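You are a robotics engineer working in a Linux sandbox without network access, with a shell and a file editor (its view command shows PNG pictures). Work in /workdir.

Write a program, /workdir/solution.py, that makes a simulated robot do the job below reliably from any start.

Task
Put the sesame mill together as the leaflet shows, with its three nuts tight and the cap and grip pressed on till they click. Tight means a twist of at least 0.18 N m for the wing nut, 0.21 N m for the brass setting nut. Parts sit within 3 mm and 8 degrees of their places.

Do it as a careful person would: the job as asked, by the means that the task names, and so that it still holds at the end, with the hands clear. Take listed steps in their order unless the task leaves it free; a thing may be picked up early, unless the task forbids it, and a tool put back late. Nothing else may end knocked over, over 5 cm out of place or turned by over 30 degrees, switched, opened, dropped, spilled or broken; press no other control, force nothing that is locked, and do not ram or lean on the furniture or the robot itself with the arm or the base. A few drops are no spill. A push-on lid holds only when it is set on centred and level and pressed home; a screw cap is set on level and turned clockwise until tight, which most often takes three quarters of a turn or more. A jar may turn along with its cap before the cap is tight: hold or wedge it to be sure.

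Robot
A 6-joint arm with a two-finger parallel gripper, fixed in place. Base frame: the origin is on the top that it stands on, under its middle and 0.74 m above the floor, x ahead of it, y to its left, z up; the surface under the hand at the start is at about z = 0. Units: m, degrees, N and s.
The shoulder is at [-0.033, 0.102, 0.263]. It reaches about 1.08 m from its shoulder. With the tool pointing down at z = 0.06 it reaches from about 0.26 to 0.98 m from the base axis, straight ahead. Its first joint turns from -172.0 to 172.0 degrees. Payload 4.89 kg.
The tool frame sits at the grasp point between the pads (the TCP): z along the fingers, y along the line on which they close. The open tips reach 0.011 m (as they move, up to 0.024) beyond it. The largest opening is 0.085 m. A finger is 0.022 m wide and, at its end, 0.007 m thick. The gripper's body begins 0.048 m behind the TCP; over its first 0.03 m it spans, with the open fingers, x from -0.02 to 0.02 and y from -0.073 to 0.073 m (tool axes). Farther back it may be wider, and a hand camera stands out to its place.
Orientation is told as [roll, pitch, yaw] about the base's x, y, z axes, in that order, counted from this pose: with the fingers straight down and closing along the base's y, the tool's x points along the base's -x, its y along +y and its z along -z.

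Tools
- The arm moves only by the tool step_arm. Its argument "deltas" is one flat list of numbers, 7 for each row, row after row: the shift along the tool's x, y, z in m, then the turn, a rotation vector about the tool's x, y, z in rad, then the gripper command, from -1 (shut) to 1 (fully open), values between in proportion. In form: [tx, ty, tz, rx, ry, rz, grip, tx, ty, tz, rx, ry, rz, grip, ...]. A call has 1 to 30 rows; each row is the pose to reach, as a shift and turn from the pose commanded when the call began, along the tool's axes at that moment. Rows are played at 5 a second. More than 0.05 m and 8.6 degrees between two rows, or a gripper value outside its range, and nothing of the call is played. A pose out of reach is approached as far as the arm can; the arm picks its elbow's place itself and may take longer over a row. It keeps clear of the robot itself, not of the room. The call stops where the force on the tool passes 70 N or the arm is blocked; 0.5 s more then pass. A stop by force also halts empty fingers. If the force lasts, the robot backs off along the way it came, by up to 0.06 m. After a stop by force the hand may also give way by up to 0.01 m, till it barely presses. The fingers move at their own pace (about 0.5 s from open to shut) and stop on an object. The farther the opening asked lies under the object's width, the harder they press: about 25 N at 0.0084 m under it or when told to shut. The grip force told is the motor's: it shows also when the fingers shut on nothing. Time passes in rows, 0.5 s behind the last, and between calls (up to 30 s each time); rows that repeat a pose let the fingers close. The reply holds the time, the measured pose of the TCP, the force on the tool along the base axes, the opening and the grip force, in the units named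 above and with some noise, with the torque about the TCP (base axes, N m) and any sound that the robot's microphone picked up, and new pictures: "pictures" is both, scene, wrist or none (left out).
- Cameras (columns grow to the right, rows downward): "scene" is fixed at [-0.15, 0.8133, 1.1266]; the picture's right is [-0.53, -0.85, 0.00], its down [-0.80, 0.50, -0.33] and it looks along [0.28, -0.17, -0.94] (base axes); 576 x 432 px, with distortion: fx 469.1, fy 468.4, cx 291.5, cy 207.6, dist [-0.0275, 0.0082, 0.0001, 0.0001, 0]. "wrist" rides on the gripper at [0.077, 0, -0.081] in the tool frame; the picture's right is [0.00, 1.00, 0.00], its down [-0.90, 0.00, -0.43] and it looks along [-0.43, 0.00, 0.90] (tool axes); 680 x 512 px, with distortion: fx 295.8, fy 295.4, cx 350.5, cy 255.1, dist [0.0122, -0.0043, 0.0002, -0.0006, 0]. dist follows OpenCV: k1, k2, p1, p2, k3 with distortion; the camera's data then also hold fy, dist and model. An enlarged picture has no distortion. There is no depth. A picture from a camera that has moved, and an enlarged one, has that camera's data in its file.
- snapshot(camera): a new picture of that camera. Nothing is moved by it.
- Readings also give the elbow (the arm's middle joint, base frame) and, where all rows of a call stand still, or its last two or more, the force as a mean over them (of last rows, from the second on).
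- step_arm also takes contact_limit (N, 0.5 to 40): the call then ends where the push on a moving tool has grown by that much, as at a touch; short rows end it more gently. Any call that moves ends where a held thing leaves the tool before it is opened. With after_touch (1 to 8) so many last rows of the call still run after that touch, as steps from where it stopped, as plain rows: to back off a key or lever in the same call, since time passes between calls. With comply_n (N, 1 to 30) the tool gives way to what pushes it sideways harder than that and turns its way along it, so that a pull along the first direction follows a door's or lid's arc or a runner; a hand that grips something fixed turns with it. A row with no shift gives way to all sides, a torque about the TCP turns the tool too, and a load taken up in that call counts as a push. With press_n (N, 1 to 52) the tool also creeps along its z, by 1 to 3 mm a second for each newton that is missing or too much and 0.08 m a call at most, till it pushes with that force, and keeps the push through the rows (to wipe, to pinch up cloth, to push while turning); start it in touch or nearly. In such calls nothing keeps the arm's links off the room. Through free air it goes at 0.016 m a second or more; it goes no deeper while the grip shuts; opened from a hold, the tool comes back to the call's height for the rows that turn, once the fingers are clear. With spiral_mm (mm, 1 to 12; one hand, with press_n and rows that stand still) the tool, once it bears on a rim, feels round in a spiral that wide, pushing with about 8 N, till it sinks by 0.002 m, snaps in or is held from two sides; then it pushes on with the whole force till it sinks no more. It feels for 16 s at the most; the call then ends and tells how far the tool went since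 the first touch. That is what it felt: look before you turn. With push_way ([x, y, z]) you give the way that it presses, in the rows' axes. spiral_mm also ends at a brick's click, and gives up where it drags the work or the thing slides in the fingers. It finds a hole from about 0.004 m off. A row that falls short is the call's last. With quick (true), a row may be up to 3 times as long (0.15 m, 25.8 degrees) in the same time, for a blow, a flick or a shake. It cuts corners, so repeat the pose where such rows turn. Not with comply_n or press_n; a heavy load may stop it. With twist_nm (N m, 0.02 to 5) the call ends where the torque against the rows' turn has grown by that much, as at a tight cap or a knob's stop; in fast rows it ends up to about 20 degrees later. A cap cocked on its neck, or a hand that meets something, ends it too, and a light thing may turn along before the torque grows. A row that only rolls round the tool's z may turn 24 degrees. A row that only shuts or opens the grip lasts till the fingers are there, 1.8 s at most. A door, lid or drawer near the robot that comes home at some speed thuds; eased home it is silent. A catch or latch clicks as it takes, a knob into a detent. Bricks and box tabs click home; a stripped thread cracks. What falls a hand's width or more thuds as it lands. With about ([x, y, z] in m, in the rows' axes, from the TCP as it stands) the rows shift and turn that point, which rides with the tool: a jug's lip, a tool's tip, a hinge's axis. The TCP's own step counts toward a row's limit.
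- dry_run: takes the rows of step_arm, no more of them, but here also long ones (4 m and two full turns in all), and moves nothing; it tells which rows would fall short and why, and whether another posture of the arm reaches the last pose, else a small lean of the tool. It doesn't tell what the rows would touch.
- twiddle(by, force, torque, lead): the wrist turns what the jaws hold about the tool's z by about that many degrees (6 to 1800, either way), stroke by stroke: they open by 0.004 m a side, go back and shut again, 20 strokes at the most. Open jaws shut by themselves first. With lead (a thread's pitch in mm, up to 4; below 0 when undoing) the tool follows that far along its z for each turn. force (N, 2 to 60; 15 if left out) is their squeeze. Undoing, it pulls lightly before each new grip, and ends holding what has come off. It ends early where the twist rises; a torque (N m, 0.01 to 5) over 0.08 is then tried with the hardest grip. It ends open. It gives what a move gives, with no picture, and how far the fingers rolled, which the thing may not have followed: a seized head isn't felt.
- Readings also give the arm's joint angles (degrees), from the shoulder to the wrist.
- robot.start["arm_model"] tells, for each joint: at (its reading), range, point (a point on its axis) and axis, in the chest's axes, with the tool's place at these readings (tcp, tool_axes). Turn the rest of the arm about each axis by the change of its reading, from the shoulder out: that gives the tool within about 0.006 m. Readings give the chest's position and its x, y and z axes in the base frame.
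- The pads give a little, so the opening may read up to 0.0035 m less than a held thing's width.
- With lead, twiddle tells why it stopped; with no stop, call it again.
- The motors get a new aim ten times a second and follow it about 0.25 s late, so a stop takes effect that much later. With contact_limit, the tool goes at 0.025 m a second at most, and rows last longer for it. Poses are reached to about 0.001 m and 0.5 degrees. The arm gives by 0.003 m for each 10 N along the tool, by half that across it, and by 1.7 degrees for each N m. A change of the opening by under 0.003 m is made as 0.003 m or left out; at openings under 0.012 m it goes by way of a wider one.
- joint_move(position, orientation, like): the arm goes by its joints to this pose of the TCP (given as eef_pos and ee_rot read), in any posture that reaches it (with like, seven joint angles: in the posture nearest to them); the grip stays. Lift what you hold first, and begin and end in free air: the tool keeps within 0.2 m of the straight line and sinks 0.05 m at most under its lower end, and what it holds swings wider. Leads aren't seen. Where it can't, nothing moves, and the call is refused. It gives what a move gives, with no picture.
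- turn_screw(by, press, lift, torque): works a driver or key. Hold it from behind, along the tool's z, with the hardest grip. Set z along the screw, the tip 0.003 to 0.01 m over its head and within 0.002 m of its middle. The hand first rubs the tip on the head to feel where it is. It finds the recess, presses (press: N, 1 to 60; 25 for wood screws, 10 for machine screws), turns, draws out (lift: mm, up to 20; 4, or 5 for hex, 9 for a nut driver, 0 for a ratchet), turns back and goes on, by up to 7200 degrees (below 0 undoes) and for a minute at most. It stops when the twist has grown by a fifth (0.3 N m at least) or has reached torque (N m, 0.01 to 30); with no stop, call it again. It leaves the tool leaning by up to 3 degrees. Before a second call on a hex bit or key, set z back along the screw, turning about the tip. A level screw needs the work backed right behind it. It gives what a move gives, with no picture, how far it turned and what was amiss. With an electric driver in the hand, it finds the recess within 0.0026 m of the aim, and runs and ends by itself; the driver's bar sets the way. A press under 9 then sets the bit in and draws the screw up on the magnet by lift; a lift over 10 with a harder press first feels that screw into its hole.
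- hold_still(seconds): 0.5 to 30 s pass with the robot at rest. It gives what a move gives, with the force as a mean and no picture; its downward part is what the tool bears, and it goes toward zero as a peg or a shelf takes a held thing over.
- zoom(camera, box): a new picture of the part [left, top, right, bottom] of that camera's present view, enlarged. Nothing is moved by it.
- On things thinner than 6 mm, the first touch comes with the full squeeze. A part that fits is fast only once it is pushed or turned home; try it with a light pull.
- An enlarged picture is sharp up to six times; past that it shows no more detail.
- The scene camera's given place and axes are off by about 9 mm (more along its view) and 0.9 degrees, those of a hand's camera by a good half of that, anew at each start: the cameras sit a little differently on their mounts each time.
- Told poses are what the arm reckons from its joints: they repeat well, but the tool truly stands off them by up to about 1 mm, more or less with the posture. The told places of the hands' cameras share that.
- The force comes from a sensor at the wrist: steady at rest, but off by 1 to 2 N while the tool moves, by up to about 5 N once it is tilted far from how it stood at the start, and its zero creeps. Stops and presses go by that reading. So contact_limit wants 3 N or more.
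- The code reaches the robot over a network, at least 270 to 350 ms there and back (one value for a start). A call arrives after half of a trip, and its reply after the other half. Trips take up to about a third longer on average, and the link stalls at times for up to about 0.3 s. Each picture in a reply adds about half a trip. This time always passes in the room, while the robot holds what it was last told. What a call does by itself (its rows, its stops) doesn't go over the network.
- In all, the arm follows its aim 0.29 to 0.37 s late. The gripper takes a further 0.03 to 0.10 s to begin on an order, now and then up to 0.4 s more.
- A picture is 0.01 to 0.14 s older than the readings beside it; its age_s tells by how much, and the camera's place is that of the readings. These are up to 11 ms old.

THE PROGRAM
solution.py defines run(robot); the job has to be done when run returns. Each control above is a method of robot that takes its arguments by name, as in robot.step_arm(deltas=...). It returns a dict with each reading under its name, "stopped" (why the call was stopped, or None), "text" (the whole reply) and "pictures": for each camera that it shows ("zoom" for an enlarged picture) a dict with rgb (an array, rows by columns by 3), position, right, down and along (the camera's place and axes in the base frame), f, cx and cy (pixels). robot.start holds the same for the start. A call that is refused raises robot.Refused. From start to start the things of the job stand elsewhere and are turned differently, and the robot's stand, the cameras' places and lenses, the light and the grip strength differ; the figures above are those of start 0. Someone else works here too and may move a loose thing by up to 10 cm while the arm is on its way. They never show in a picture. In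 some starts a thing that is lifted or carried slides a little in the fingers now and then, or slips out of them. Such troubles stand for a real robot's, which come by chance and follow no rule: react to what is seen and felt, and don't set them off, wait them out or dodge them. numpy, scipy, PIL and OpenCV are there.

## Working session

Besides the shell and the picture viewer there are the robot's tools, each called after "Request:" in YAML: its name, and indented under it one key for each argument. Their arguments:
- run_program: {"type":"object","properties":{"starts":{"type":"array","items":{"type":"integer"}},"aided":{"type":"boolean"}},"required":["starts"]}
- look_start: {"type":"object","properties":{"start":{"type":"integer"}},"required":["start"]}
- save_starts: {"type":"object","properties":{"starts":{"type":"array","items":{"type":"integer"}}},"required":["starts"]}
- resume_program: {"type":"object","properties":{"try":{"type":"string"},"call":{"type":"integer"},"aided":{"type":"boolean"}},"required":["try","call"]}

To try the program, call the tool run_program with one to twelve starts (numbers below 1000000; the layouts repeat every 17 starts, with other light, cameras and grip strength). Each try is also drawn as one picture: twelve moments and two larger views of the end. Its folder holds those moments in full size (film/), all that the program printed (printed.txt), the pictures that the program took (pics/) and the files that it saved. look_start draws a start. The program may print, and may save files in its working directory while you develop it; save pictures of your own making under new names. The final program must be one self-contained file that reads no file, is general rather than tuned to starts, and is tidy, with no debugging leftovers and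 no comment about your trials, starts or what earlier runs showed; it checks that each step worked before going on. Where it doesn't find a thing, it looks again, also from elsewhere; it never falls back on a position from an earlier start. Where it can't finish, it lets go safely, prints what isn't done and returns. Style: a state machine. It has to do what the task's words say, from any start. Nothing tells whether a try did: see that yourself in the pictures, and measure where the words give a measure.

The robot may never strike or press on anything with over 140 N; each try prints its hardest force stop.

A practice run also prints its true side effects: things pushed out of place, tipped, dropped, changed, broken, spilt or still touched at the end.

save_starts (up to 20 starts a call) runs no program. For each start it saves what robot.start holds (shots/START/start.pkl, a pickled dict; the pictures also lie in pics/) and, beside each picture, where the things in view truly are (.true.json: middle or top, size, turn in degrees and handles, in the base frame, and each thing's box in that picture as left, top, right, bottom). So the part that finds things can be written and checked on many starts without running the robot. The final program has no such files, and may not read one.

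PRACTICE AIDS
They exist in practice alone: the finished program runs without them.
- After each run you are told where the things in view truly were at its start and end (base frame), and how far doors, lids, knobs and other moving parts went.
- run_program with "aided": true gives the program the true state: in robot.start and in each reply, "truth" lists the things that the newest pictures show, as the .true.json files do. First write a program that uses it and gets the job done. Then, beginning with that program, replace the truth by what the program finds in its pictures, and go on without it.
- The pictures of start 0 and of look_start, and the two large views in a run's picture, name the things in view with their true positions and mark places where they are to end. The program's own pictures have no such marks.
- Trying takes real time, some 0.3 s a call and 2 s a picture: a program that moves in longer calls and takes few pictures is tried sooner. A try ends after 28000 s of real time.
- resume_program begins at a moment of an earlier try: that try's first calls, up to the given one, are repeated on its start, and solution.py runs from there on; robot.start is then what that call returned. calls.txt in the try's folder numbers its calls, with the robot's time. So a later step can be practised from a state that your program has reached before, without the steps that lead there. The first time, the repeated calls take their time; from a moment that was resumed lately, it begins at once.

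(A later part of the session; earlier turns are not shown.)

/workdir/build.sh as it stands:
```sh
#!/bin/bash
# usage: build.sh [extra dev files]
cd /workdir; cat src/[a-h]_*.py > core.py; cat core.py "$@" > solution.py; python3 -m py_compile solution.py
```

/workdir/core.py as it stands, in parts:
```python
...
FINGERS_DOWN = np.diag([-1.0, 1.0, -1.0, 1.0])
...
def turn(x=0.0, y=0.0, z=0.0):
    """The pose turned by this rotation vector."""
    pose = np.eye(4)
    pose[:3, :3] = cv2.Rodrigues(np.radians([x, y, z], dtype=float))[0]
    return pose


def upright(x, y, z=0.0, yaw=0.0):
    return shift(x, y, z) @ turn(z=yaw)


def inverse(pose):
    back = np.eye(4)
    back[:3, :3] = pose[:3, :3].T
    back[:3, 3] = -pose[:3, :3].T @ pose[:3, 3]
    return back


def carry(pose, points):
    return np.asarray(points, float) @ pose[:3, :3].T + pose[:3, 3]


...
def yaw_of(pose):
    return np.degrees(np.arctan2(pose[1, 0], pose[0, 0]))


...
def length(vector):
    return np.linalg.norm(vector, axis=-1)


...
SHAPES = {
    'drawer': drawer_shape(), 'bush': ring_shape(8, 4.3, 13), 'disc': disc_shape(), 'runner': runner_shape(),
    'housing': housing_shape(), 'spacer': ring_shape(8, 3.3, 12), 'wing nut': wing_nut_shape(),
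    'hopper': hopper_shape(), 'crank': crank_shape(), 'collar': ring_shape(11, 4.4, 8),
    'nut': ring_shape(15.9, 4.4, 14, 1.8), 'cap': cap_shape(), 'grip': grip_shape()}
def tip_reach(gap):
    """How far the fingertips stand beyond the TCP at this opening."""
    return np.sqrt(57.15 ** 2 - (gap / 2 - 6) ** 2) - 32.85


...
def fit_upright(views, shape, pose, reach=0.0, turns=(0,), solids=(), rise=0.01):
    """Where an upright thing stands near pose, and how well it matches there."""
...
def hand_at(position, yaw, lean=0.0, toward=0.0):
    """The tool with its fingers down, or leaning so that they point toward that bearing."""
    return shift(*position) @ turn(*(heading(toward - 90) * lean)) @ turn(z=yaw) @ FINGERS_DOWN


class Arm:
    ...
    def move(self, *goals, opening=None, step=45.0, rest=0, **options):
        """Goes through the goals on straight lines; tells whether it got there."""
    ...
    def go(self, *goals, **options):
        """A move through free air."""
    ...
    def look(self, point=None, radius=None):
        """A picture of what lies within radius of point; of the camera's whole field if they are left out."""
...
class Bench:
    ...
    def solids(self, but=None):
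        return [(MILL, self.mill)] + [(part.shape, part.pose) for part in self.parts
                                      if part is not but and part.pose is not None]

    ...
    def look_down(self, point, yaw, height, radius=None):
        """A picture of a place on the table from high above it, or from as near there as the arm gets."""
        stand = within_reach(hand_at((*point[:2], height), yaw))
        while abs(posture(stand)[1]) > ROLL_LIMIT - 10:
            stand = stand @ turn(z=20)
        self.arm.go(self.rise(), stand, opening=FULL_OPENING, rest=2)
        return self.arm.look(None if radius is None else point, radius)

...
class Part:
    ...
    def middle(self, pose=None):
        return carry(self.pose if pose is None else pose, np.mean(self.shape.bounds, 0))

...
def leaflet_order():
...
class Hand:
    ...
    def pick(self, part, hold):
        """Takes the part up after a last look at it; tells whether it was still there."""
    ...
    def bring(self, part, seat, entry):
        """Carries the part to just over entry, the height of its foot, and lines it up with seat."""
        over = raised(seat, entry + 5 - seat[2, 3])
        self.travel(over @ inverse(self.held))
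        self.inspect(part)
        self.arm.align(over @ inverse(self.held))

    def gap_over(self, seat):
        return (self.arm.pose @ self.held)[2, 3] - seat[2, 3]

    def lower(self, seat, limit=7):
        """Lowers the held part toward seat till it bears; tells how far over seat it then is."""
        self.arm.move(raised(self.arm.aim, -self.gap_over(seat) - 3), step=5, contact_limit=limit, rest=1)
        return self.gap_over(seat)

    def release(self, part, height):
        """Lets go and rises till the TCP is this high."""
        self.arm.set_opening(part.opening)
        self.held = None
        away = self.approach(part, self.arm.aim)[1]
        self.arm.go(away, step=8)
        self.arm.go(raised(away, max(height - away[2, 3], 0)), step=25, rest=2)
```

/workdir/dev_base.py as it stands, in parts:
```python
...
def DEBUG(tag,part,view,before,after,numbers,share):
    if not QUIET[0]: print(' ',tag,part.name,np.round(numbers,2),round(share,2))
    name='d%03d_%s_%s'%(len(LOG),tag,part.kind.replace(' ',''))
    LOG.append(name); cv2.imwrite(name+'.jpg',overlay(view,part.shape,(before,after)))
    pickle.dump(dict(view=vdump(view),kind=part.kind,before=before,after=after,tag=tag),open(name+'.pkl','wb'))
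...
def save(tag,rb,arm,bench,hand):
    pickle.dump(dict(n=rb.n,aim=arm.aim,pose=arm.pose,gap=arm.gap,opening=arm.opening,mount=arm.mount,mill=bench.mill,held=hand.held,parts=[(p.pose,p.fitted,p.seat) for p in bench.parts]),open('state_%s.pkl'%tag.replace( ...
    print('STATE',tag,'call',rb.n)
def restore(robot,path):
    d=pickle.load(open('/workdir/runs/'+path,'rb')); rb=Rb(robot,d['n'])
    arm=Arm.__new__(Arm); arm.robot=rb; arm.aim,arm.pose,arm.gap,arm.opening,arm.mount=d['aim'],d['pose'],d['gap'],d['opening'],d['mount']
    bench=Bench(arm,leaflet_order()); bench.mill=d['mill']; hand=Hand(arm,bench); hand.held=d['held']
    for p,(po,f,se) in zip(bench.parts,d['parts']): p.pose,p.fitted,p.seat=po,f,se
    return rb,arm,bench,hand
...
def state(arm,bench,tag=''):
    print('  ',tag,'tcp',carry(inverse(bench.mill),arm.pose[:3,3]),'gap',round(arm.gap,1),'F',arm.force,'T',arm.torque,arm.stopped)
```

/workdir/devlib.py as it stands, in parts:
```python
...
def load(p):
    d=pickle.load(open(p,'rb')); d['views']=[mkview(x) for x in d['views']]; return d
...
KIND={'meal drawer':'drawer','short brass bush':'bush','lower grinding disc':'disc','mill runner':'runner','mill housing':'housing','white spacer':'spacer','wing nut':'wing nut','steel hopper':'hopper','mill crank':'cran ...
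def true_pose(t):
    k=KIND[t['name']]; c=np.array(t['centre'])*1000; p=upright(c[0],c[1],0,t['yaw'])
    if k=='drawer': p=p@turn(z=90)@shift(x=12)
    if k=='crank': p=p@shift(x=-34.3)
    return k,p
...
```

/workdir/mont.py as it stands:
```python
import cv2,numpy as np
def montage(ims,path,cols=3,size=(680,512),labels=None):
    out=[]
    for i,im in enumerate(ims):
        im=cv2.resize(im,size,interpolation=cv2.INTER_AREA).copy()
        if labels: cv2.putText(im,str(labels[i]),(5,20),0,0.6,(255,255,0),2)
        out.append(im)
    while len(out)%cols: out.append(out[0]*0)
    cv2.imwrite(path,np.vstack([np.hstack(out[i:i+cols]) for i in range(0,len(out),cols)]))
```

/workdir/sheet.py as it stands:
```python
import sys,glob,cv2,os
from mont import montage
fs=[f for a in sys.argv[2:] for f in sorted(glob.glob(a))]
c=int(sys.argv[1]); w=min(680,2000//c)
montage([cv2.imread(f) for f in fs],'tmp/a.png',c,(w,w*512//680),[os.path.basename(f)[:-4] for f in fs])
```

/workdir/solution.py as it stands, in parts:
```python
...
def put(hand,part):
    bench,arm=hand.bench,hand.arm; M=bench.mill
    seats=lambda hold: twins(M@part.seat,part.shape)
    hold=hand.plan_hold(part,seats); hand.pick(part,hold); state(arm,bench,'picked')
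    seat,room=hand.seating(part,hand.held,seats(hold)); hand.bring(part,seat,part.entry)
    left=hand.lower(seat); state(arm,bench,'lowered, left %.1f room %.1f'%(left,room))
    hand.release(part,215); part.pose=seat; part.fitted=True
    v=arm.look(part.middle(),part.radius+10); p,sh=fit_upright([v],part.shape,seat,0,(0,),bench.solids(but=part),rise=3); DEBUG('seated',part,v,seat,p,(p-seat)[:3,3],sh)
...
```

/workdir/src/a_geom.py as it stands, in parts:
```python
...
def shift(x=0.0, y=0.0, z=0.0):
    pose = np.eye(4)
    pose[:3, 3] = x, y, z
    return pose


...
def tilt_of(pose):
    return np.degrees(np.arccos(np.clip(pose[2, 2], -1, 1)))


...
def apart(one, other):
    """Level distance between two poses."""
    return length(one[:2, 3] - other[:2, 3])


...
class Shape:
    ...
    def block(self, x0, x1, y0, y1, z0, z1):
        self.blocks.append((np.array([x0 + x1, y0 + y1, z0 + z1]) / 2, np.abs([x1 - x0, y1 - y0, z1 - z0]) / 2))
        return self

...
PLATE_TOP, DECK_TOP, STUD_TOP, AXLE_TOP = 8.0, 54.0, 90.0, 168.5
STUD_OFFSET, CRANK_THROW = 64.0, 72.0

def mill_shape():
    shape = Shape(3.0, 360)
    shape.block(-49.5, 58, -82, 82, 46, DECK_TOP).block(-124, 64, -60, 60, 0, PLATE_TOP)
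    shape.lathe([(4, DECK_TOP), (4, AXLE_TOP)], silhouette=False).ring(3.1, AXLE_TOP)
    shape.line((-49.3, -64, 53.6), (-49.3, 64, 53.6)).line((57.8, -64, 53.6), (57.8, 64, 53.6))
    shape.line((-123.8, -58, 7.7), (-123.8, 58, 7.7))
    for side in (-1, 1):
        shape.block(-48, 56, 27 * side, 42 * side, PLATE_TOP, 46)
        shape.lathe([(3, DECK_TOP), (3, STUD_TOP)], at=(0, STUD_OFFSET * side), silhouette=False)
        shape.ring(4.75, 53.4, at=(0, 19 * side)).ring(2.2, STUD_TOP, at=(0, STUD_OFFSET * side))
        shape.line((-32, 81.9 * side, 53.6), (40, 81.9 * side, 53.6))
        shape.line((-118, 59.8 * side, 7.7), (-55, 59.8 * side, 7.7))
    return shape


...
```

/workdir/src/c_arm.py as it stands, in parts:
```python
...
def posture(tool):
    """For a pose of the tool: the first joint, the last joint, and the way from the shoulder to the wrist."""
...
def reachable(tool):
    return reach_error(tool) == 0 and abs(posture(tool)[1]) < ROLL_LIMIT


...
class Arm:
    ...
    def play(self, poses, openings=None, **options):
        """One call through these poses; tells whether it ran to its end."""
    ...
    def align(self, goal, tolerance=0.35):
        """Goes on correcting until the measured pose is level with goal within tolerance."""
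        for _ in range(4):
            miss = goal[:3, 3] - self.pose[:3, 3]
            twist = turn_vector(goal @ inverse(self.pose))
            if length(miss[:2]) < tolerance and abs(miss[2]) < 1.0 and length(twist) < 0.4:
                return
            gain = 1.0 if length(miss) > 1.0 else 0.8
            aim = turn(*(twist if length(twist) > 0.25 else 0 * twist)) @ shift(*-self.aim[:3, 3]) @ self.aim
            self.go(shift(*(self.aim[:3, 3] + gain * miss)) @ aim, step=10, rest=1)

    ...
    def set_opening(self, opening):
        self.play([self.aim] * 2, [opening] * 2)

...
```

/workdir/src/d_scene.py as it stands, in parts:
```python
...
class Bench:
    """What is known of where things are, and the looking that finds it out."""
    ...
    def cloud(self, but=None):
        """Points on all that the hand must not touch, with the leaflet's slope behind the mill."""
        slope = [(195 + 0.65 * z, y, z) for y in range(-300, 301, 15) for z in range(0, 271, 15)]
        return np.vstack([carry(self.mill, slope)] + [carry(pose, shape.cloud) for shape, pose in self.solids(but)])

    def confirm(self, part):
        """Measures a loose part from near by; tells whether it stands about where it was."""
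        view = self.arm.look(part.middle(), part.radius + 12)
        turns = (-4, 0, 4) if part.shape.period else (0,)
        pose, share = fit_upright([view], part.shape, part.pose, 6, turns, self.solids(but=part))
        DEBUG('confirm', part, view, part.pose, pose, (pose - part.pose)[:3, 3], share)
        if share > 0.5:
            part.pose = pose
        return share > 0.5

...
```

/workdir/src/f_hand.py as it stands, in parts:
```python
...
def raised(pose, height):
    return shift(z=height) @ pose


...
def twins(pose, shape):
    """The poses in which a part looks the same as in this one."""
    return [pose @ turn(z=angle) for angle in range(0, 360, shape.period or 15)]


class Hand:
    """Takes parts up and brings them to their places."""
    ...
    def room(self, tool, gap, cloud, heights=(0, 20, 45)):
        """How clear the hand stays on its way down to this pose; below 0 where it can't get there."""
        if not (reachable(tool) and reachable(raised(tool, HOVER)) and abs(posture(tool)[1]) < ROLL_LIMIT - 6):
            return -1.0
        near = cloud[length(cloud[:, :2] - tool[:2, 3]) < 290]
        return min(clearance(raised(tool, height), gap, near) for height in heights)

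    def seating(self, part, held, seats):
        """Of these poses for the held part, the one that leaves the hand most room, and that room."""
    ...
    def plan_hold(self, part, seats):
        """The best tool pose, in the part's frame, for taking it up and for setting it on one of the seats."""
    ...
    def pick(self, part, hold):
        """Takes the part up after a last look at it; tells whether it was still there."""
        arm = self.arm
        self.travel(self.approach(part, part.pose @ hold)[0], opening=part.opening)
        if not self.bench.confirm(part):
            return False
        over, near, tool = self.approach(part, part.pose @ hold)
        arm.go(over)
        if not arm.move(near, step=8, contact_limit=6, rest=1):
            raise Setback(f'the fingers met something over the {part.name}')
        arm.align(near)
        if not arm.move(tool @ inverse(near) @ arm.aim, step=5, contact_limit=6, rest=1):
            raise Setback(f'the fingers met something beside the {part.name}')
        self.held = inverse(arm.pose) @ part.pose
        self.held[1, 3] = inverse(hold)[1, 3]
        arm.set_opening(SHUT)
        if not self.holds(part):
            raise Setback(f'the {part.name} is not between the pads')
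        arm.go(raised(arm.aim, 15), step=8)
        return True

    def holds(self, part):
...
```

View /workdir/tmp/a.png

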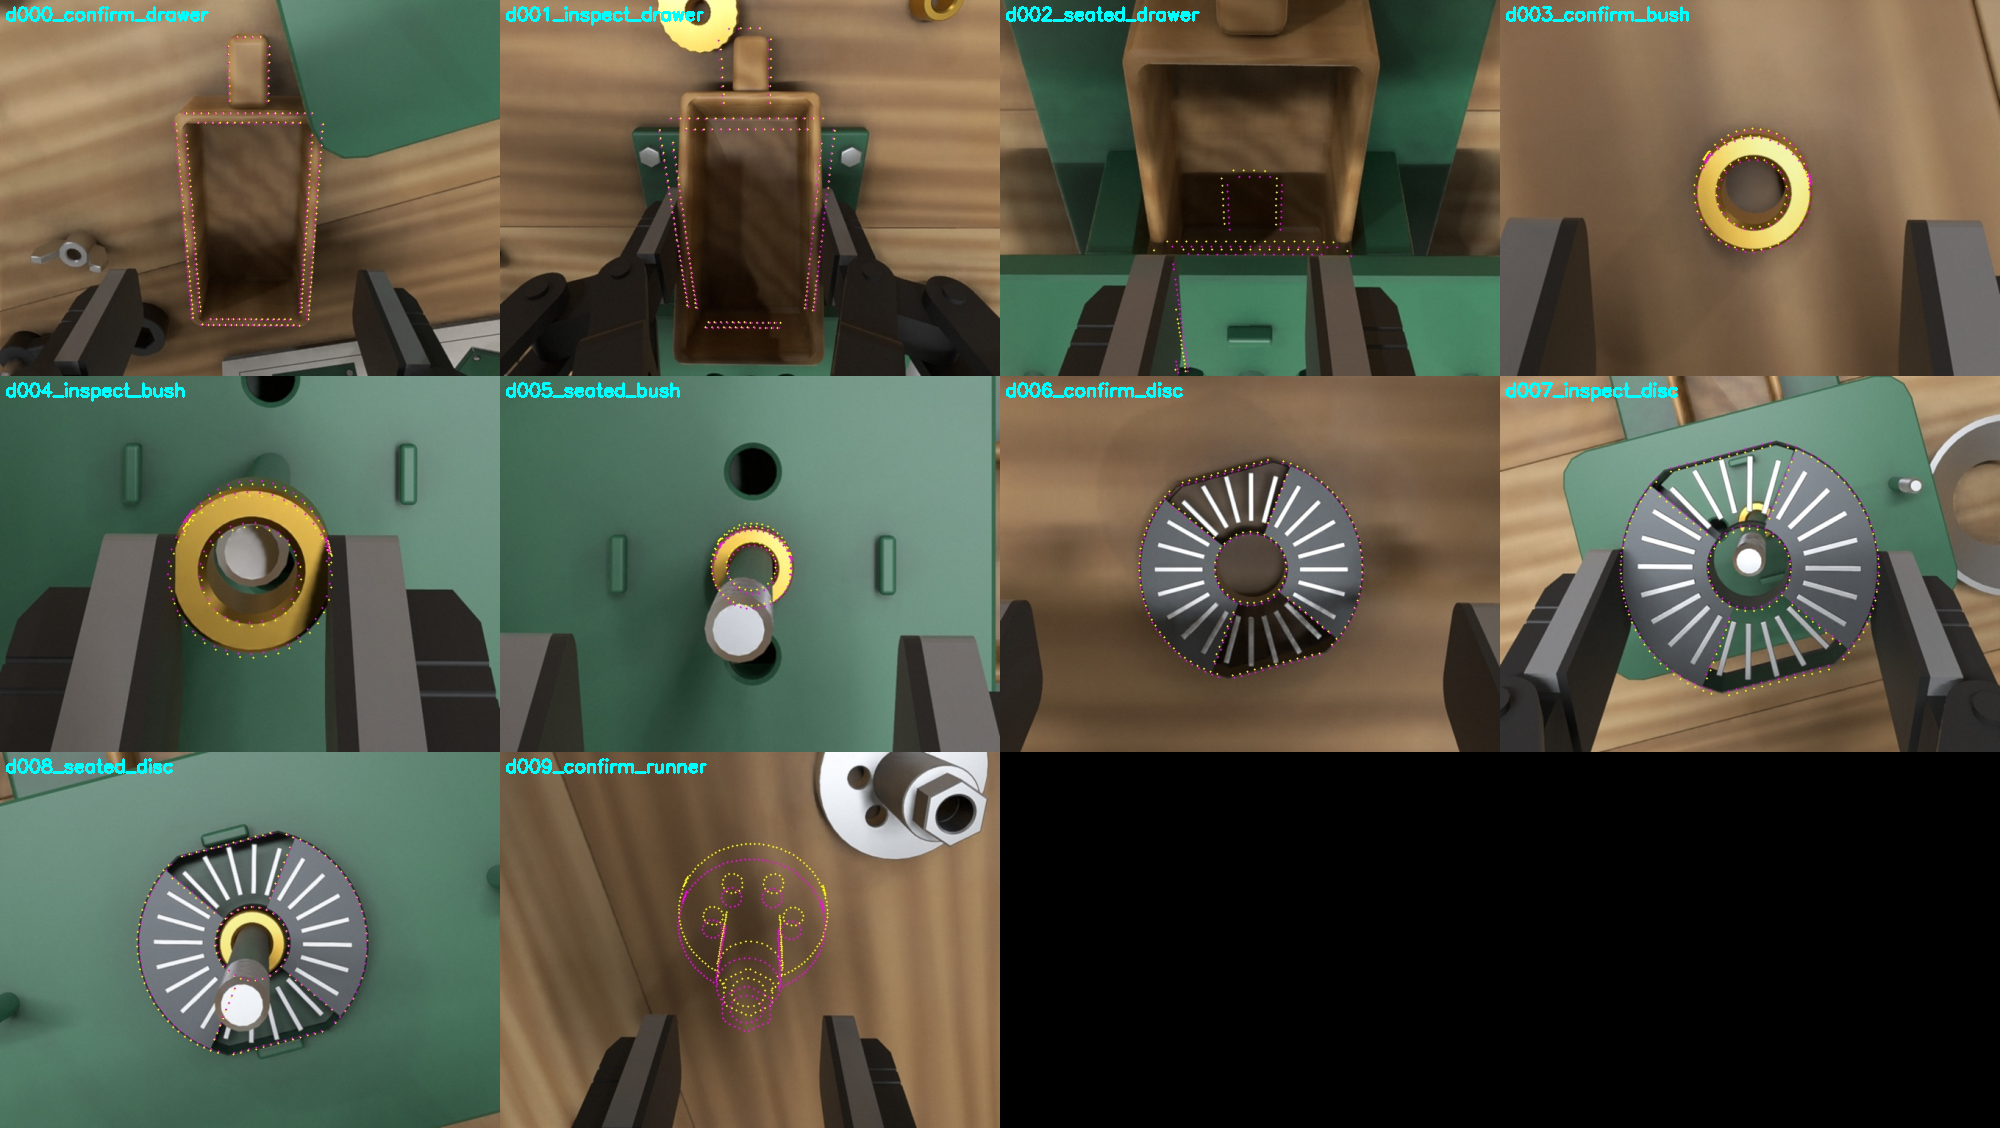

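```bash
cd /workdir; cat > t3.py <<'E'
from devlib import *
import json,glob
allp={}
for s in range(17):
    M=upright(601.2,247.6,0,-43.7) if s==8 else upright(250,600)
    th={}
    for ss in (s,s+17,s+34,s+51):
      for f in glob.glob(f'shots/{ss}/pics/*.true.json'):
        t=json.load(open(f)); t=t if isinstance(t,list) else t.get('things',t)
        for x in t:
            if x['name'] in KIND: th[(x['name'],tuple(x['centre']))]=x
    ps=[true_pose(x) for x in th.values()]; allp[s]=(M,ps)
    out=[]; cl=[carry(p,SHAPES[k].cloud) for k,p in ps]
    for (k,p),c in zip(ps,cl):
        l=carry(inverse(M),c); o=np.maximum(np.abs(l[:,:2]-(4.25,0))-(53.75,82),-99)
        d=(length(np.maximum(o,0))+np.minimum(o.max(1),0)).min()
        o=np.abs(l[:,:2]-(-30,0))-(94,60); d2=(length(np.maximum(o,0))).min()
        if d<15: out.append(f'{k} deck {d:.0f} plate {d2:.0f}')
    from scipy.spatial import cKDTree
    g=min((cKDTree(a[:,:2]).query(b[:,:2])[0].min(),ps[i][0],ps[j][0]) for i,a in enumerate(cl) for j,b in enumerate(cl) if i<j)
    print(s,len(ps),out,'closest',round(g[0]),g[1:])
pickle.dump(allp,open('tmp/layouts.pkl','wb'))
E
python3 t3.py
```

```text
0 15 ['hopper deck 5 plate 27'] closest 34 ('wing nut', 'nut')
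1 15 ['drawer deck -3 plate 19'] closest 29 ('grip', 'cap')
2 15 [] closest 26 ('wing nut', 'grip')
3 20 ['hopper deck -6 plate 16', 'hopper deck -6 plate 16'] closest 0 ('wing nut', 'wing nut')
4 15 ['drawer deck -7 plate 15', 'hopper deck -5 plate 17'] closest 30 ('wing nut', 'wing nut')
5 15 ['drawer deck -5 plate 11', 'grip deck 5 plate 22'] closest 35 ('crank', 'wing nut')
6 15 ['drawer deck -5 plate 17'] closest 39 ('spacer', 'cap')
7 21 [] closest 0 ('drawer', 'drawer')
8 15 ['drawer deck 12 plate 32', 'hopper deck -7 plate 15', 'nut deck 10 plate 7'] closest 23 ('spacer', 'crank')
9 15 [] closest 21 ('wing nut', 'wing nut')
10 15 ['drawer deck -4 plate 18', 'bush deck 6 plate 6', 'hopper deck 11 plate 5'] closest 21 ('spacer', 'crank')
11 15 ['hopper deck 9 plate 31', 'nut deck 10 plate 0'] closest 26 ('drawer', 'crank')
12 21 ['hopper deck -6 plate 16'] closest 0 ('crank', 'crank')
13 22 ['drawer deck 6 plate 28'] closest 0 ('crank', 'crank')
14 15 [] closest 18 ('drawer', 'crank')
15 15 ['drawer deck 1 plate 23'] closest 21 ('drawer', 'wing nut')
16 15 ['drawer deck 2 plate 21', 'bush deck 6 plate 19', 'grip deck 4 plate 6'] closest 30 ('spacer', 'crank')
```

```bash
cd /workdir; python3 - <<'E'
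s=open('src/f_hand.py').read()
s=s.replace('''        arm.go(raised(arm.aim, 15), step=8)
        return True
''','''        loose = raised(arm.aim, 4)
        clear = shift(*self.bench.way_out(part)) @ loose
        arm.go(loose, clear, raised(clear, 12), step=8)
        return True
''')
open('src/f_hand.py','w').write(s)
s=open('src/d_scene.py').read()
s=s.replace('''    def confirm(self''','''    def way_out(self, part):
        """The level shift that takes a part clear of the deck's overhang."""
        x, y, _ = carry(inverse(self.mill) @ part.pose, part.shape.cloud).T
        under = np.max(DECK_SIDE + 6 - np.abs(y[np.abs(x - 4) < 59]), initial=0.0)
        return self.mill[:3, 1] * np.sign(y.mean()) * (under if under < 40 else 0.0)

    def confirm(self''')
open('src/d_scene.py','w').write(s)
s=open('src/a_geom.py').read()
s=s.replace("STUD_OFFSET, CRANK_THROW = 64.0, 72.0","DECK_SIDE, STUD_OFFSET, CRANK_THROW = 82.0, 64.0, 72.0").replace("shape.block(-49.5, 58, -82, 82, 46, DECK_TOP)","shape.block(-49.5, 58, -DECK_SIDE, DECK_SIDE, 46, DECK_TOP)")
open('src/a_geom.py','w').write(s)
E
./build.sh; cat > t4.py <<'E'
from devlib import *
import time
allp=pickle.load(open('tmp/layouts.pkl','rb'))
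class FA:
    aim=hand_at((250,400,300),0)
    def can_go(s,*a): return True
for s,(M,ps) in allp.items():
    parts=leaflet_order(); b=Bench(FA(),parts); b.mill=M; h=Hand(b.arm,b)
    for k,p in ps:
        if any(q.kind==k and q.pose is not None and apart(q.pose,p)<5 for q in parts): continue
        q=next((x for x in parts if x.kind==k and x.pose is None),None)
        if q is None: print('extra',k,p[:2,3]); continue
        q.pose=p
    out=[]; t=time.time()
    for part in parts:
        seats=(lambda hold:[M@shift(-74-hold[0,3],0,PLATE_TOP)]) if part.kind=='drawer' else (lambda hold: twins(M@part.seat,part.shape))
        hold=h.plan_hold(part,seats)
        if hold is None: out.append(part.kind.upper()+'!!')
        else:
            r=h.room(part.pose@hold,part.opening,b.cloud(but=part)); r2=h.seating(part,inverse(hold),seats(hold))[1]
            out.append('%s %d°/%.0f/%.0f'%(part.kind[:3],round(180-tilt_of(hold)),min(r,99),r2))
        part.pose=M@part.seat
    print(s,' '.join(out),round(time.time()-t))
E
python3 t4.py
```

```text
0 dra 0°/14/8 bus 26°/16/3 dis 26°/15/5 run 0°/78/4 hou 26°/18/11 spa 0°/33/5 spa 15°/29/5 WING NUT!! WING NUT!! hop 45°/39/11 cra 0°/51/6 col 0°/48/5 nut 0°/44/13 cap 0°/99/4 gri 0°/99/17 12
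1 dra 0°/11/8 bus 26°/15/3 dis 26°/8/3 run 0°/99/4 hou 26°/68/11 spa 0°/12/5 spa 0°/16/5 WING NUT!! WING NUT!! hop 45°/66/11 cra 0°/56/6 col 0°/64/5 nut 0°/35/13 cap 0°/22/4 gri 0°/99/17 12
2 DRAWER!! bus 26°/9/3 dis 26°/46/3 run 0°/57/4 hou 26°/64/11 spa 15°/81/5 spa 0°/17/5 WING NUT!! WING NUT!! hop 45°/64/11 cra 0°/28/6 col 0°/21/5 nut 0°/52/13 cap 0°/34/4 gri 0°/99/17 12
3 DRAWER!! bus 26°/28/3 dis 26°/68/5 run 0°/68/4 hou 26°/26/11 spa 15°/24/5 spa 0°/64/5 WING NUT!! WING NUT!! hop 45°/23/11 cra 0°/35/6 col 0°/48/5 nut 0°/12/13 cap 0°/93/4 gri 0°/50/17 12
4 dra 0°/18/8 bus 26°/29/3 dis 26°/47/5 run 0°/73/4 hou 26°/99/11 spa 15°/99/5 spa 0°/14/5 WING NUT!! WING NUT!! hop 45°/32/11 cra 0°/32/6 col 0°/25/5 nut 0°/18/13 cap 0°/17/4 gri 0°/34/17 12
5 dra 0°/26/8 bus 26°/15/3 dis 26°/37/3 run 0°/99/4 hou 26°/99/11 spa 15°/48/5 spa 0°/41/5 WING NUT!! WING NUT!! hop 45°/23/11 cra 0°/47/6 col 0°/53/5 nut 0°/12/13 cap 0°/85/4 gri 0°/6/17 12
6 DRAWER!! bus 26°/46/3 dis 26°/51/5 run 0°/97/4 hou 26°/99/11 spa 0°/67/5 spa 0°/30/5 WING NUT!! WING NUT!! hop 45°/23/11 cra 0°/31/6 col 0°/25/5 nut 0°/29/13 cap 0°/86/4 gri 0°/99/17 12
7 dra 0°/14/8 bus 26°/9/3 dis 26°/42/5 run 0°/84/4 hou 26°/72/11 spa 0°/14/5 spa 0°/14/5 WING NUT!! WING NUT!! hop 45°/73/11 cra 0°/35/6 col 0°/99/5 nut 0°/32/13 cap 0°/16/4 gri 0°/99/17 14
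8 dra 0°/17/8 bus 26°/12/3 dis 26°/48/5 run 0°/99/4 hou 26°/99/11 spa 0°/17/5 spa 0°/14/5 WING NUT!! WING NUT!! hop 45°/32/11 cra 0°/47/6 col 15°/12/7 NUT!! cap 0°/99/4 gri 0°/99/17 11
9 dra 0°/17/8 bus 26°/27/3 dis 26°/13/3 run 0°/99/4 hou 26°/93/11 spa 0°/22/5 spa 15°/65/5 WING NUT!! WING NUT!! hop 45°/55/11 cra 0°/26/6 col 0°/22/5 nut 0°/13/13 cap 0°/60/4 gri 0°/12/17 13
10 dra 0°/5/8 bus 26°/1/3 dis 26°/79/3 run 0°/99/4 hou 26°/52/11 spa 15°/42/5 spa 0°/14/5 WING NUT!! WING NUT!! hop 45°/26/11 cra 0°/61/6 col 0°/35/5 nut 0°/7/13 cap 0°/35/4 gri 0°/99/17 12
11 dra 0°/1/8 bus 26°/17/3 dis 26°/28/5 run 0°/93/4 hou 26°/98/11 spa 0°/22/5 spa 0°/37/5 WING NUT!! WING NUT!! hop 45°/38/11 cra 0°/52/6 col 0°/38/5 NUT!! cap 0°/23/4 gri 0°/83/17 11
12 dra 0°/27/8 bus 26°/15/3 dis 26°/45/3 run 0°/69/4 hou 26°/83/11 spa 15°/41/5 spa 15°/77/5 WING NUT!! WING NUT!! hop 45°/29/11 cra 0°/63/6 col 0°/46/5 nut 0°/52/13 cap 0°/99/4 gri 0°/99/17 11
13 DRAWER!! bus 26°/13/3 dis 26°/39/3 run 0°/55/4 hou 26°/97/11 spa 15°/22/5 spa 0°/17/5 WING NUT!! WING NUT!! hop 45°/25/11 cra 0°/73/6 col 0°/56/5 nut 0°/17/13 cap 0°/76/4 gri 0°/81/17 12
14 dra 0°/16/8 bus 26°/4/3 dis 26°/26/5 run 0°/83/4 hou 26°/99/11 spa 0°/20/5 spa 0°/45/5 WING NUT!! WING NUT!! hop 45°/56/11 cra 0°/98/6 col 0°/28/5 nut 0°/13/13 cap 0°/53/4 gri 0°/71/17 12
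15 DRAWER!! bus 26°/16/3 dis 26°/65/5 run 0°/31/4 hou 26°/72/11 spa 0°/35/5 spa 0°/26/5 WING NUT!! WING NUT!! hop 45°/38/11 cra 0°/53/6 col 0°/17/5 nut 0°/11/13 cap 0°/86/4 gri 0°/56/17 13
16 dra 0°/39/8 bus 26°/10/3 dis 26°/59/3 run 0°/83/4 hou 26°/89/11 spa 15°/31/5 spa 0°/26/5 WING NUT!! WING NUT!! hop 45°/58/11 cra 0°/83/6 col 0°/80/5 nut 0°/17/13 cap 0°/99/4 gri 0°/3/17 12
```

```bash
cd /workdir; cat > dev_x.py <<'E'
def refind(hand,part):
    arm=hand.arm; rb=arm.robot; rb.truth={}
    hand.bench.look_down(part.pose[:3,3],yaw_of(hand.bench.mill),300,200)
    c=[true_pose(t)[1] for t in rb.truth.values() if KIND.get(t['name'])==part.kind and t['centre'][2]<.04]
    part.pose=min(c,key=lambda p:apart(p,part.pose)); print('refound',part.name)
def take(hand,part,seats):
    while True:
        hold=hand.plan_hold(part,seats)
        if hand.pick(part,hold): break
        refind(hand,part)
    state(hand.arm,hand.bench,'picked'); return hold
def seen(hand,part):
    bench,arm=hand.bench,hand.arm; seat=part.pose
    v=arm.look(part.middle(),part.radius+10); p,sh=fit_upright([v],part.shape,seat,0,(0,),bench.solids(but=part),rise=3); DEBUG('seated',part,v,seat,p,(p-seat)[:3,3],sh)
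def put(hand,part):
    bench,arm=hand.bench,hand.arm; M=bench.mill
    seats=lambda hold: twins(M@part.seat,part.shape)
    hold=take(hand,part,seats)
    seat,room=hand.seating(part,hand.held,seats(hold)); hand.bring(part,seat,part.entry)
    left=hand.lower(seat); print('  lowered, left %.1f room %.1f'%(left,room),arm.stopped and arm.stopped[:30])
    hand.release(part,215); part.pose=seat; part.fitted=True; seen(hand,part)
def drawer(hand):
    bench,arm=hand.bench,hand.arm; M=bench.mill
    part=bench.parts[0]
    seats=lambda hold:[M@shift(-74-hold[0,3],0,PLATE_TOP)]
    hold=take(hand,part,seats)
    seat=seats(hold)[0]; out=M@shift(-106,0,PLATE_TOP)
    hand.bring(part,out,PLATE_TOP+15)
    arm.move(raised(arm.aim,-18.5),step=5,contact_limit=6,rest=1); state(arm,bench,'down')
    arm.move(seat@inverse(out)@arm.aim,step=5,contact_limit=8,rest=1); state(arm,bench,'in')
    print(hand.lower(seat,4)); hand.release(part,130)
    x=carry(inverse(M),seat[:3,3])[0]
    push=lambda x: M@shift(x-48-10.3,0,PLATE_TOP+17)@turn(z=0)@FINGERS_DOWN@turn(y=-20)@shift(z=-tip_reach(22))
    arm.go(raised(push(x-8),60),opening=22,rest=2); arm.move(push(x-8),step=5,contact_limit=6); state(arm,bench,'behind')
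    arm.move(push(6),step=5,contact_limit=10); state(arm,bench,'pushed'); print('home x',carry(inverse(M),(arm.pose@inverse(push(0))@M)[:3,3]))
    arm.go(push(-30),raised(push(-30),60),step=15,rest=2)
    part.pose=M@part.seat; part.fitted=True
    v=arm.look(carry(M,(-55,0,30)),50); p,sh=fit_upright([v],part.shape,part.pose,5,(0,),bench.solids(but=part)); DEBUG('seated',part,v,part.pose,p,(p-part.pose)[:3,3],sh)
E
cat > dev_y.py <<'E'
def run(robot):
    rb,arm,bench,hand=restore(robot,'013_start4/state_surveyed.pkl')
    drawer(hand); save('drawer',rb,arm,bench,hand)
    for part in bench.parts[1:7]:
        put(hand,part); save(part.name,rb,arm,bench,hand)
E
./build.sh dev_base.py dev_x.py dev_y.py
```

```text
(no output)
```

Request:
resume_program:
  try: "013_start4"
  call: 35
  aided: true

```text
start 4: the program ran to its end; ended at 403 s after 159 calls; force stops 0; side effects: none; picture: runs/014_start4/film.png
truly, at the start (base frame, m): meal drawer middle [0.322, 0.489, 0.017], turned -108.0 degrees; short brass bush middle [0.067, 0.678, 0.007], turned -90.0 degrees; lower grinding disc middle [0.101, 0.906, 0.006], turned -76.0 degrees; mill runner middle [0.138, 0.795, 0.033], turned -73.0 degrees; mill housing middle [0.219, 0.954, 0.022], turned -71.0 degrees; white spacer middle [0.079, 0.22, 0.006], turned -56.0 degrees; white spacer middle [0.394, 0.284, 0.006], turned -96.0 degrees; steel hopper middle [0.277, 0.722, 0.016], turned -88.0 degrees; mill crank middle [0.386, 0.37, 0.012], turned -93.0 degrees; blue collar middle [0.272, 0.319, 0.004], turned -128.0 degrees; wing nut middle [0.331, 0.397, 0.01], turned -118.0 degrees; wing nut middle [0.318, 0.335, 0.01], turned -89.0 degrees; crank grip middle [0.212, 0.425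, 0.018], turned -98.0 degrees; brass setting nut middle [0.071, 0.58, 0.007], turned -77.0 degrees; axle cap middle [0.256, 0.384, 0.008], turned -77.0 degrees
truly, at the end (base frame, m): meal drawer middle [0.239, 0.6, 0.025], turned -90.0 degrees; mill runner middle [0.25, 0.6, 0.1], turned -90.0 degrees; mill housing middle [0.25, 0.6, 0.076], turned 90.0 degrees; white spacer middle [0.25, 0.536, 0.068], turned 180.0 degrees; white spacer middle [0.25, 0.663, 0.068], turned 120.0 degrees; steel hopper middle [0.277, 0.722, 0.016], turned -88.0 degrees; mill crank middle [0.386, 0.37, 0.012], turned -93.0 degrees; blue collar middle [0.272, 0.319, 0.004], turned -128.0 degrees; wing nut middle [0.318, 0.335, 0.01], turned -89.0 degrees; crank grip middle [0.212, 0.425, 0.018], turned -98.0 degrees; brass setting nut middle [0.071, 0.58, 0.007], turned -77.0 degrees; axle cap middle [0.256, 0.384, 0.008], turned -77.0 degrees; mill leaflet middle [0.54, 0.638, 0.133], turned -95.0 degrees
0.06  42.  ] gap 52.1 F [ 0.   0.1 -0.2] T [-0.01 -0.01  0.01] None
0.5619417121506096
   behind tcp [-148.22   -0.34   47.5 ] gap 22.1 F [-0.2 -0.8  0. ] T [ 0.13 -0.03  0.07] None
   pushed tcp [-65.92  -0.33  47.6 ] gap 22.4 F [-3.1 -0.3 -0.1] T [0.1  0.   0.07] stopped in row 18: the force on the tool changed by as much as was asked; the commanded pose now lies on the row's line, as far along as the tool got
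home x [ 0.45 -0.   -0.26]
  seated drawer [2.69 0.07 0.  ] 0.79
STATE drawer call 60
  confirm brass bush [-0.34  0.36 -0.  ] 0.77
   picked tcp [-180.35   92.22   44.9 ] gap 15.7 F [ 0.9 -0.2 -1.7] T [-0.05  0.11 -0.06] None
  inspect brass bush [-0.37 -0.15 -0.03  0.12  0.  ] 0.78
  lowered, left 0.1 room 3.6 stopped in row 26: the force o
  seated brass bush [ 0.43  0.26 -4.59] 0.76
STATE brass bush call 80
  confirm lower disc [-0.38 -0.32 -0.  ] 0.76
   picked tcp [-162.34  305.24   40.2 ] gap 55.2 F [ 0.3 -1.  -2.8] T [0.17 0.   0.08] None
  inspect lower disc [-0.66 -0.07 -0.03  0.23 -0.27] 0.86
  lowered, left 0.6 room 4.2 stopped in row 26: the force o
  seated lower disc [ 0.03  0.28 -2.27] 0.89
STATE lower disc call 102
  confirm runner [ 3.31  6.17 -0.  ] 0.05
refound runner
  confirm runner [-0.01 -0.02  0.  ] 0.75
   picked tcp [-173.04  156.43   75.5 ] gap 19.9 F [ 0.  -0.2 -3.5] T [ 0.03  0.   -0.01] None
  inspect runner [ 0.57  0.01  0.05  0.47 -0.09] 0.67
  lowered, left -0.1 room 4.0 None
  seated runner [ 0.15 -0.01  0.36] 0.79
STATE runner call 130
  confirm housing [ 0.9  -0.06  0.  ] 0.79
   picked tcp [-21.19 344.63  73.4 ] gap 43.7 F [-0.3  2.  -1.1] T [-0.31 -0.08  0.03] None
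  inspect housing [ 0.04 -0.19  0.08  0.42 -0.38] 0.68
  lowered, left 0.5 room 11.2 stopped in row 26: the force o
  seated housing [-0.15  0.04  1.57] 0.67
STATE housing call 152
  confirm first spacer [ 0.37 -0.11  0.  ] 0.65
   picked tcp [-168.32 -372.27   43.6 ] gap 15.7 F [ 1.1 -0.2 -0.9] T [ 0.01  0.14 -0.05] None
  inspect first spacer [-0.29  0.1   0.01 -0.26 -0.  ] 0.74
  lowered, left -0.1 room 5.1 stopped in row 9: the force on
  seated first spacer [-0.6   0.86  4.85] 0.86
STATE first spacer call 171
  confirm second spacer [-0.15  0.25  0.  ] 0.7
   picked tcp [ 143.7  -314.75   42.1 ] gap 16.0 F [ 0.3  0.  -0.3] T [ 0.01  0.04 -0.02] None
  inspect second spacer [ 0.22  0.07 -0.03  0.44  0.  ] 0.8
  lowered, left 10.8 room 4.9 stopped in row 7: the force on
  seated second spacer [-0.09  0.75  4.11] 0.91
STATE second spacer call 194
```

```bash
cd /workdir; python3 sheet.py 5 'runs/014_start4/d00[0-2]*.jpg' 'runs/014_start4/d01*.jpg'  'runs/014_start4/d02*.jpg'; grep -A1 -E "^(12[4-6]|18[6-9]|19[0-1]) " runs/014_start4/replies.txt | cut -c1-220
```

```text
124 step_arm {'deltas': 2}
   time: 263.7 | eef_pos: [0.2499, 0.6003, 0.2334] | ee_rot: [0.2, -0.2, 59.7] | contact_force: [0.1, -0.4, -2.8] | torque: [0.06, 0.0, 0.01] | finger_gap: 0.0199 | gripper_force: 29.7 | joint angles: [60.1, 22.9, 0.0, 9
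125 step_arm {'deltas': 2}
   time: 265.1 | eef_pos: [0.2505, 0.5998, 0.2326] | ee_rot: [-0.2, -0.5, 60.1] | contact_force: [0.2, 0.2, -2.5] | torque: [-0.03, 0.02, 0.01] | finger_gap: 0.0199 | gripper_force: 29.6 | joint angles: [60.2, 22.9, 0.0,
126 step_arm {'deltas': 23, 'contact_limit': 7}
   time: 270.6 | eef_pos: [0.2504, 0.5997, 0.1264] | ee_rot: [-0.2, -0.5, 60.1] | contact_force: [-0.3, -1.6, 3.9] | torque: [0.01, 0.05, 0.01] | finger_gap: 0.0199 | gripper_force: 30.0 | joint angles: [60.2, 31.0, 0.0,
--
186 step_arm {'deltas': 1}
   time: 391.6 | eef_pos: [0.25, 0.6635, 0.1215] | ee_rot: [0.0, 0.0, -90.2] | contact_force: [0.1, -0.5, 0.0] | mean force: [-0.1, -0.19, 0.01] | torque: [0.08, 0.0, 0.0] | finger_gap: 0.016 | gripper_force: 29.3 | join
187 zoom {'camera': 'wrist', 'box': [284, 271, 403, 361]}
   5.70 times; it has an f, cx and cy of its own
188 step_arm {'deltas': 2}
   time: 393.4 | eef_pos: [0.2503, 0.6639, 0.1213] | ee_rot: [0.1, -0.8, -89.7] | contact_force: [0.1, -0.2, 0.2] | torque: [0.03, 0.0, 0.01] | finger_gap: 0.016 | gripper_force: 29.0 | joint angles: [63.0, 38.4, 0.0, 87
189 step_arm {'deltas': 2}
   time: 394.8 | eef_pos: [0.2504, 0.664, 0.1213] | ee_rot: [0.1, -0.8, -90.2] | contact_force: [0.0, -0.3, 0.3] | torque: [0.04, -0.01, 0.01] | finger_gap: 0.016 | gripper_force: 29.6 | joint angles: [63.0, 38.4, 0.0, 8
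190 step_arm {'deltas': 9, 'contact_limit': 7}
   time: 397.1 | eef_pos: [0.2505, 0.6639, 0.0992] | ee_rot: [0.1, -0.8, -90.2] | contact_force: [-0.1, -0.4, 0.1] | torque: [0.03, 0.0, 0.01] | finger_gap: 0.016 | gripper_force: 29.7 | joint angles: [63.0, 40.3, 0.0, 8
191 step_arm {'deltas': 2}
   time: 398.6 | eef_pos: [0.2505, 0.6639, 0.0994] | ee_rot: [0.1, -0.8, -90.2] | contact_force: [0.2, -0.3, 0.2] | mean force: [0.22, -0.36, 0.19] | torque: [0.04, 0.03, 0.01] | finger_gap: 0.03 | gripper_force: 0.1 | j
```

View /workdir/tmp/a.png

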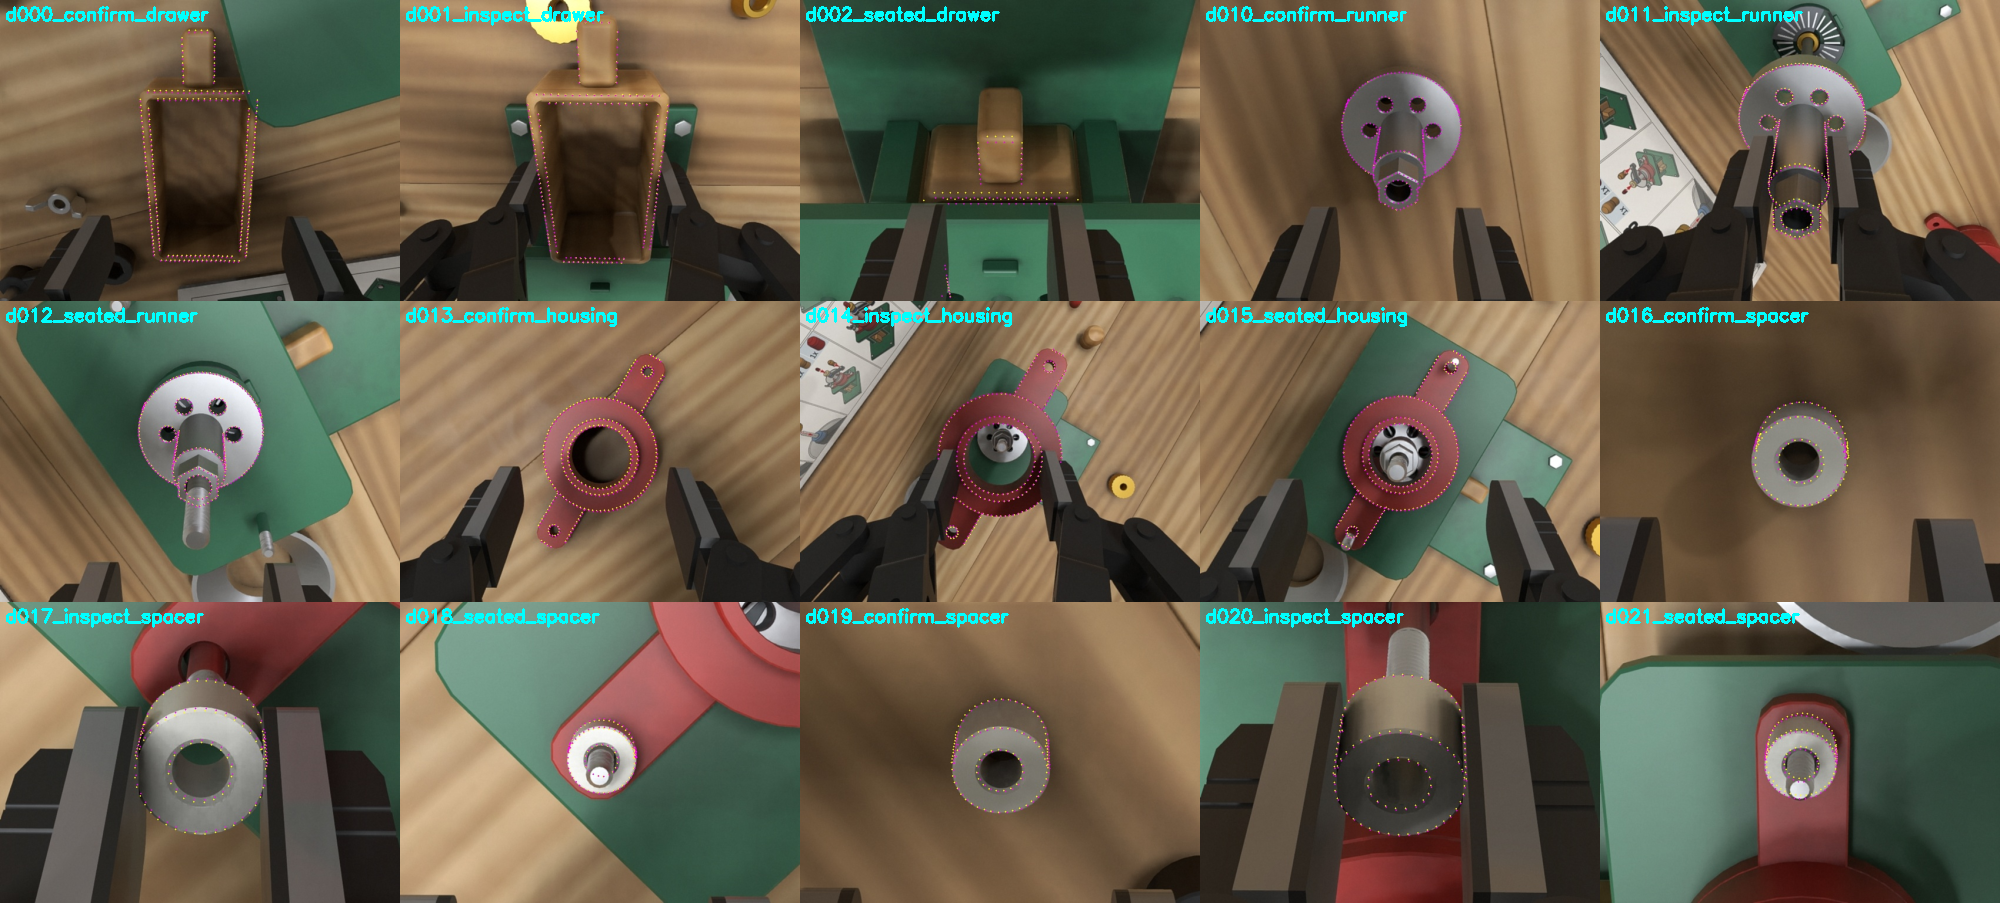

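```bash
cd /workdir; python3 - <<'E'
s=open('src/c_arm.py').read()
s=s.replace('''            if length(miss[:2]) < tolerance and abs(miss[2]) < 1.0 and length(twist) < 0.4:
                return
            gain = 1.0 if length(miss) > 1.0 else 0.8
            aim = turn(*(twist if length(twist) > 0.25 else 0 * twist)) @ shift(*-self.aim[:3, 3]) @ self.aim
''','''            if length(miss[:2]) < tolerance and abs(miss[2]) < 1.0 and length(twist) < 0.6:
                return
            gain = 1.0 if length(miss) > 1.0 else 0.8
            aim = turn(*(twist * (length(twist) > 0.6) * 0.8)) @ shift(*-self.aim[:3, 3]) @ self.aim
''')
open('src/c_arm.py','w').write(s)
E
cat > dev_y.py <<'E'
def run(robot):
    rb,arm,bench,hand=restore(robot,'014_start4/state_second_spacer.pkl'); M=bench.mill
    part=bench.parts[7]
    seats=lambda hold:[M@part.seat@shift(z=16)@turn(z=a) for a in range(0,360,15)]
    hold=take(hand,part,seats)
    seat=min((s for s in seats(hold) if reachable(s@hold)),key=lambda s:posture(s@hold)[1])
    hand.bring(part,seat,part.entry); save('wn_over',rb,arm,bench,hand)
    left=hand.lower(shift(z=-6)@seat,3.5); print('foot',hand.gap_over(M)); state(arm,bench,'touch'); save('wn_touch',rb,arm,bench,hand)
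    for i in range(7):
        arm.play([arm.aim@turn(z=a) for a in (15,30,45,45)],press_n=4); print('foot %.2f'%hand.gap_over(M),'roll %.0f'%posture(arm.pose)[1],arm.force,arm.torque,arm.stopped,[l for l in arm.reply['text'].split('\n') if 'sound' in l or 'press' in l])
    save('wn_turned',rb,arm,bench,hand)
    arm.set_opening(26); arm.go(raised(arm.aim,40),rest=2)
    v=arm.look(carry(M@part.seat,(0,0,25)),30); cv2.imwrite('wn.jpg',v.rgb[...,::-1]); print([t for t in rb.truth.values() if t['name']=='wing nut'])
E
./build.sh dev_base.py dev_x.py dev_y.py
```

```text
(no output)
```

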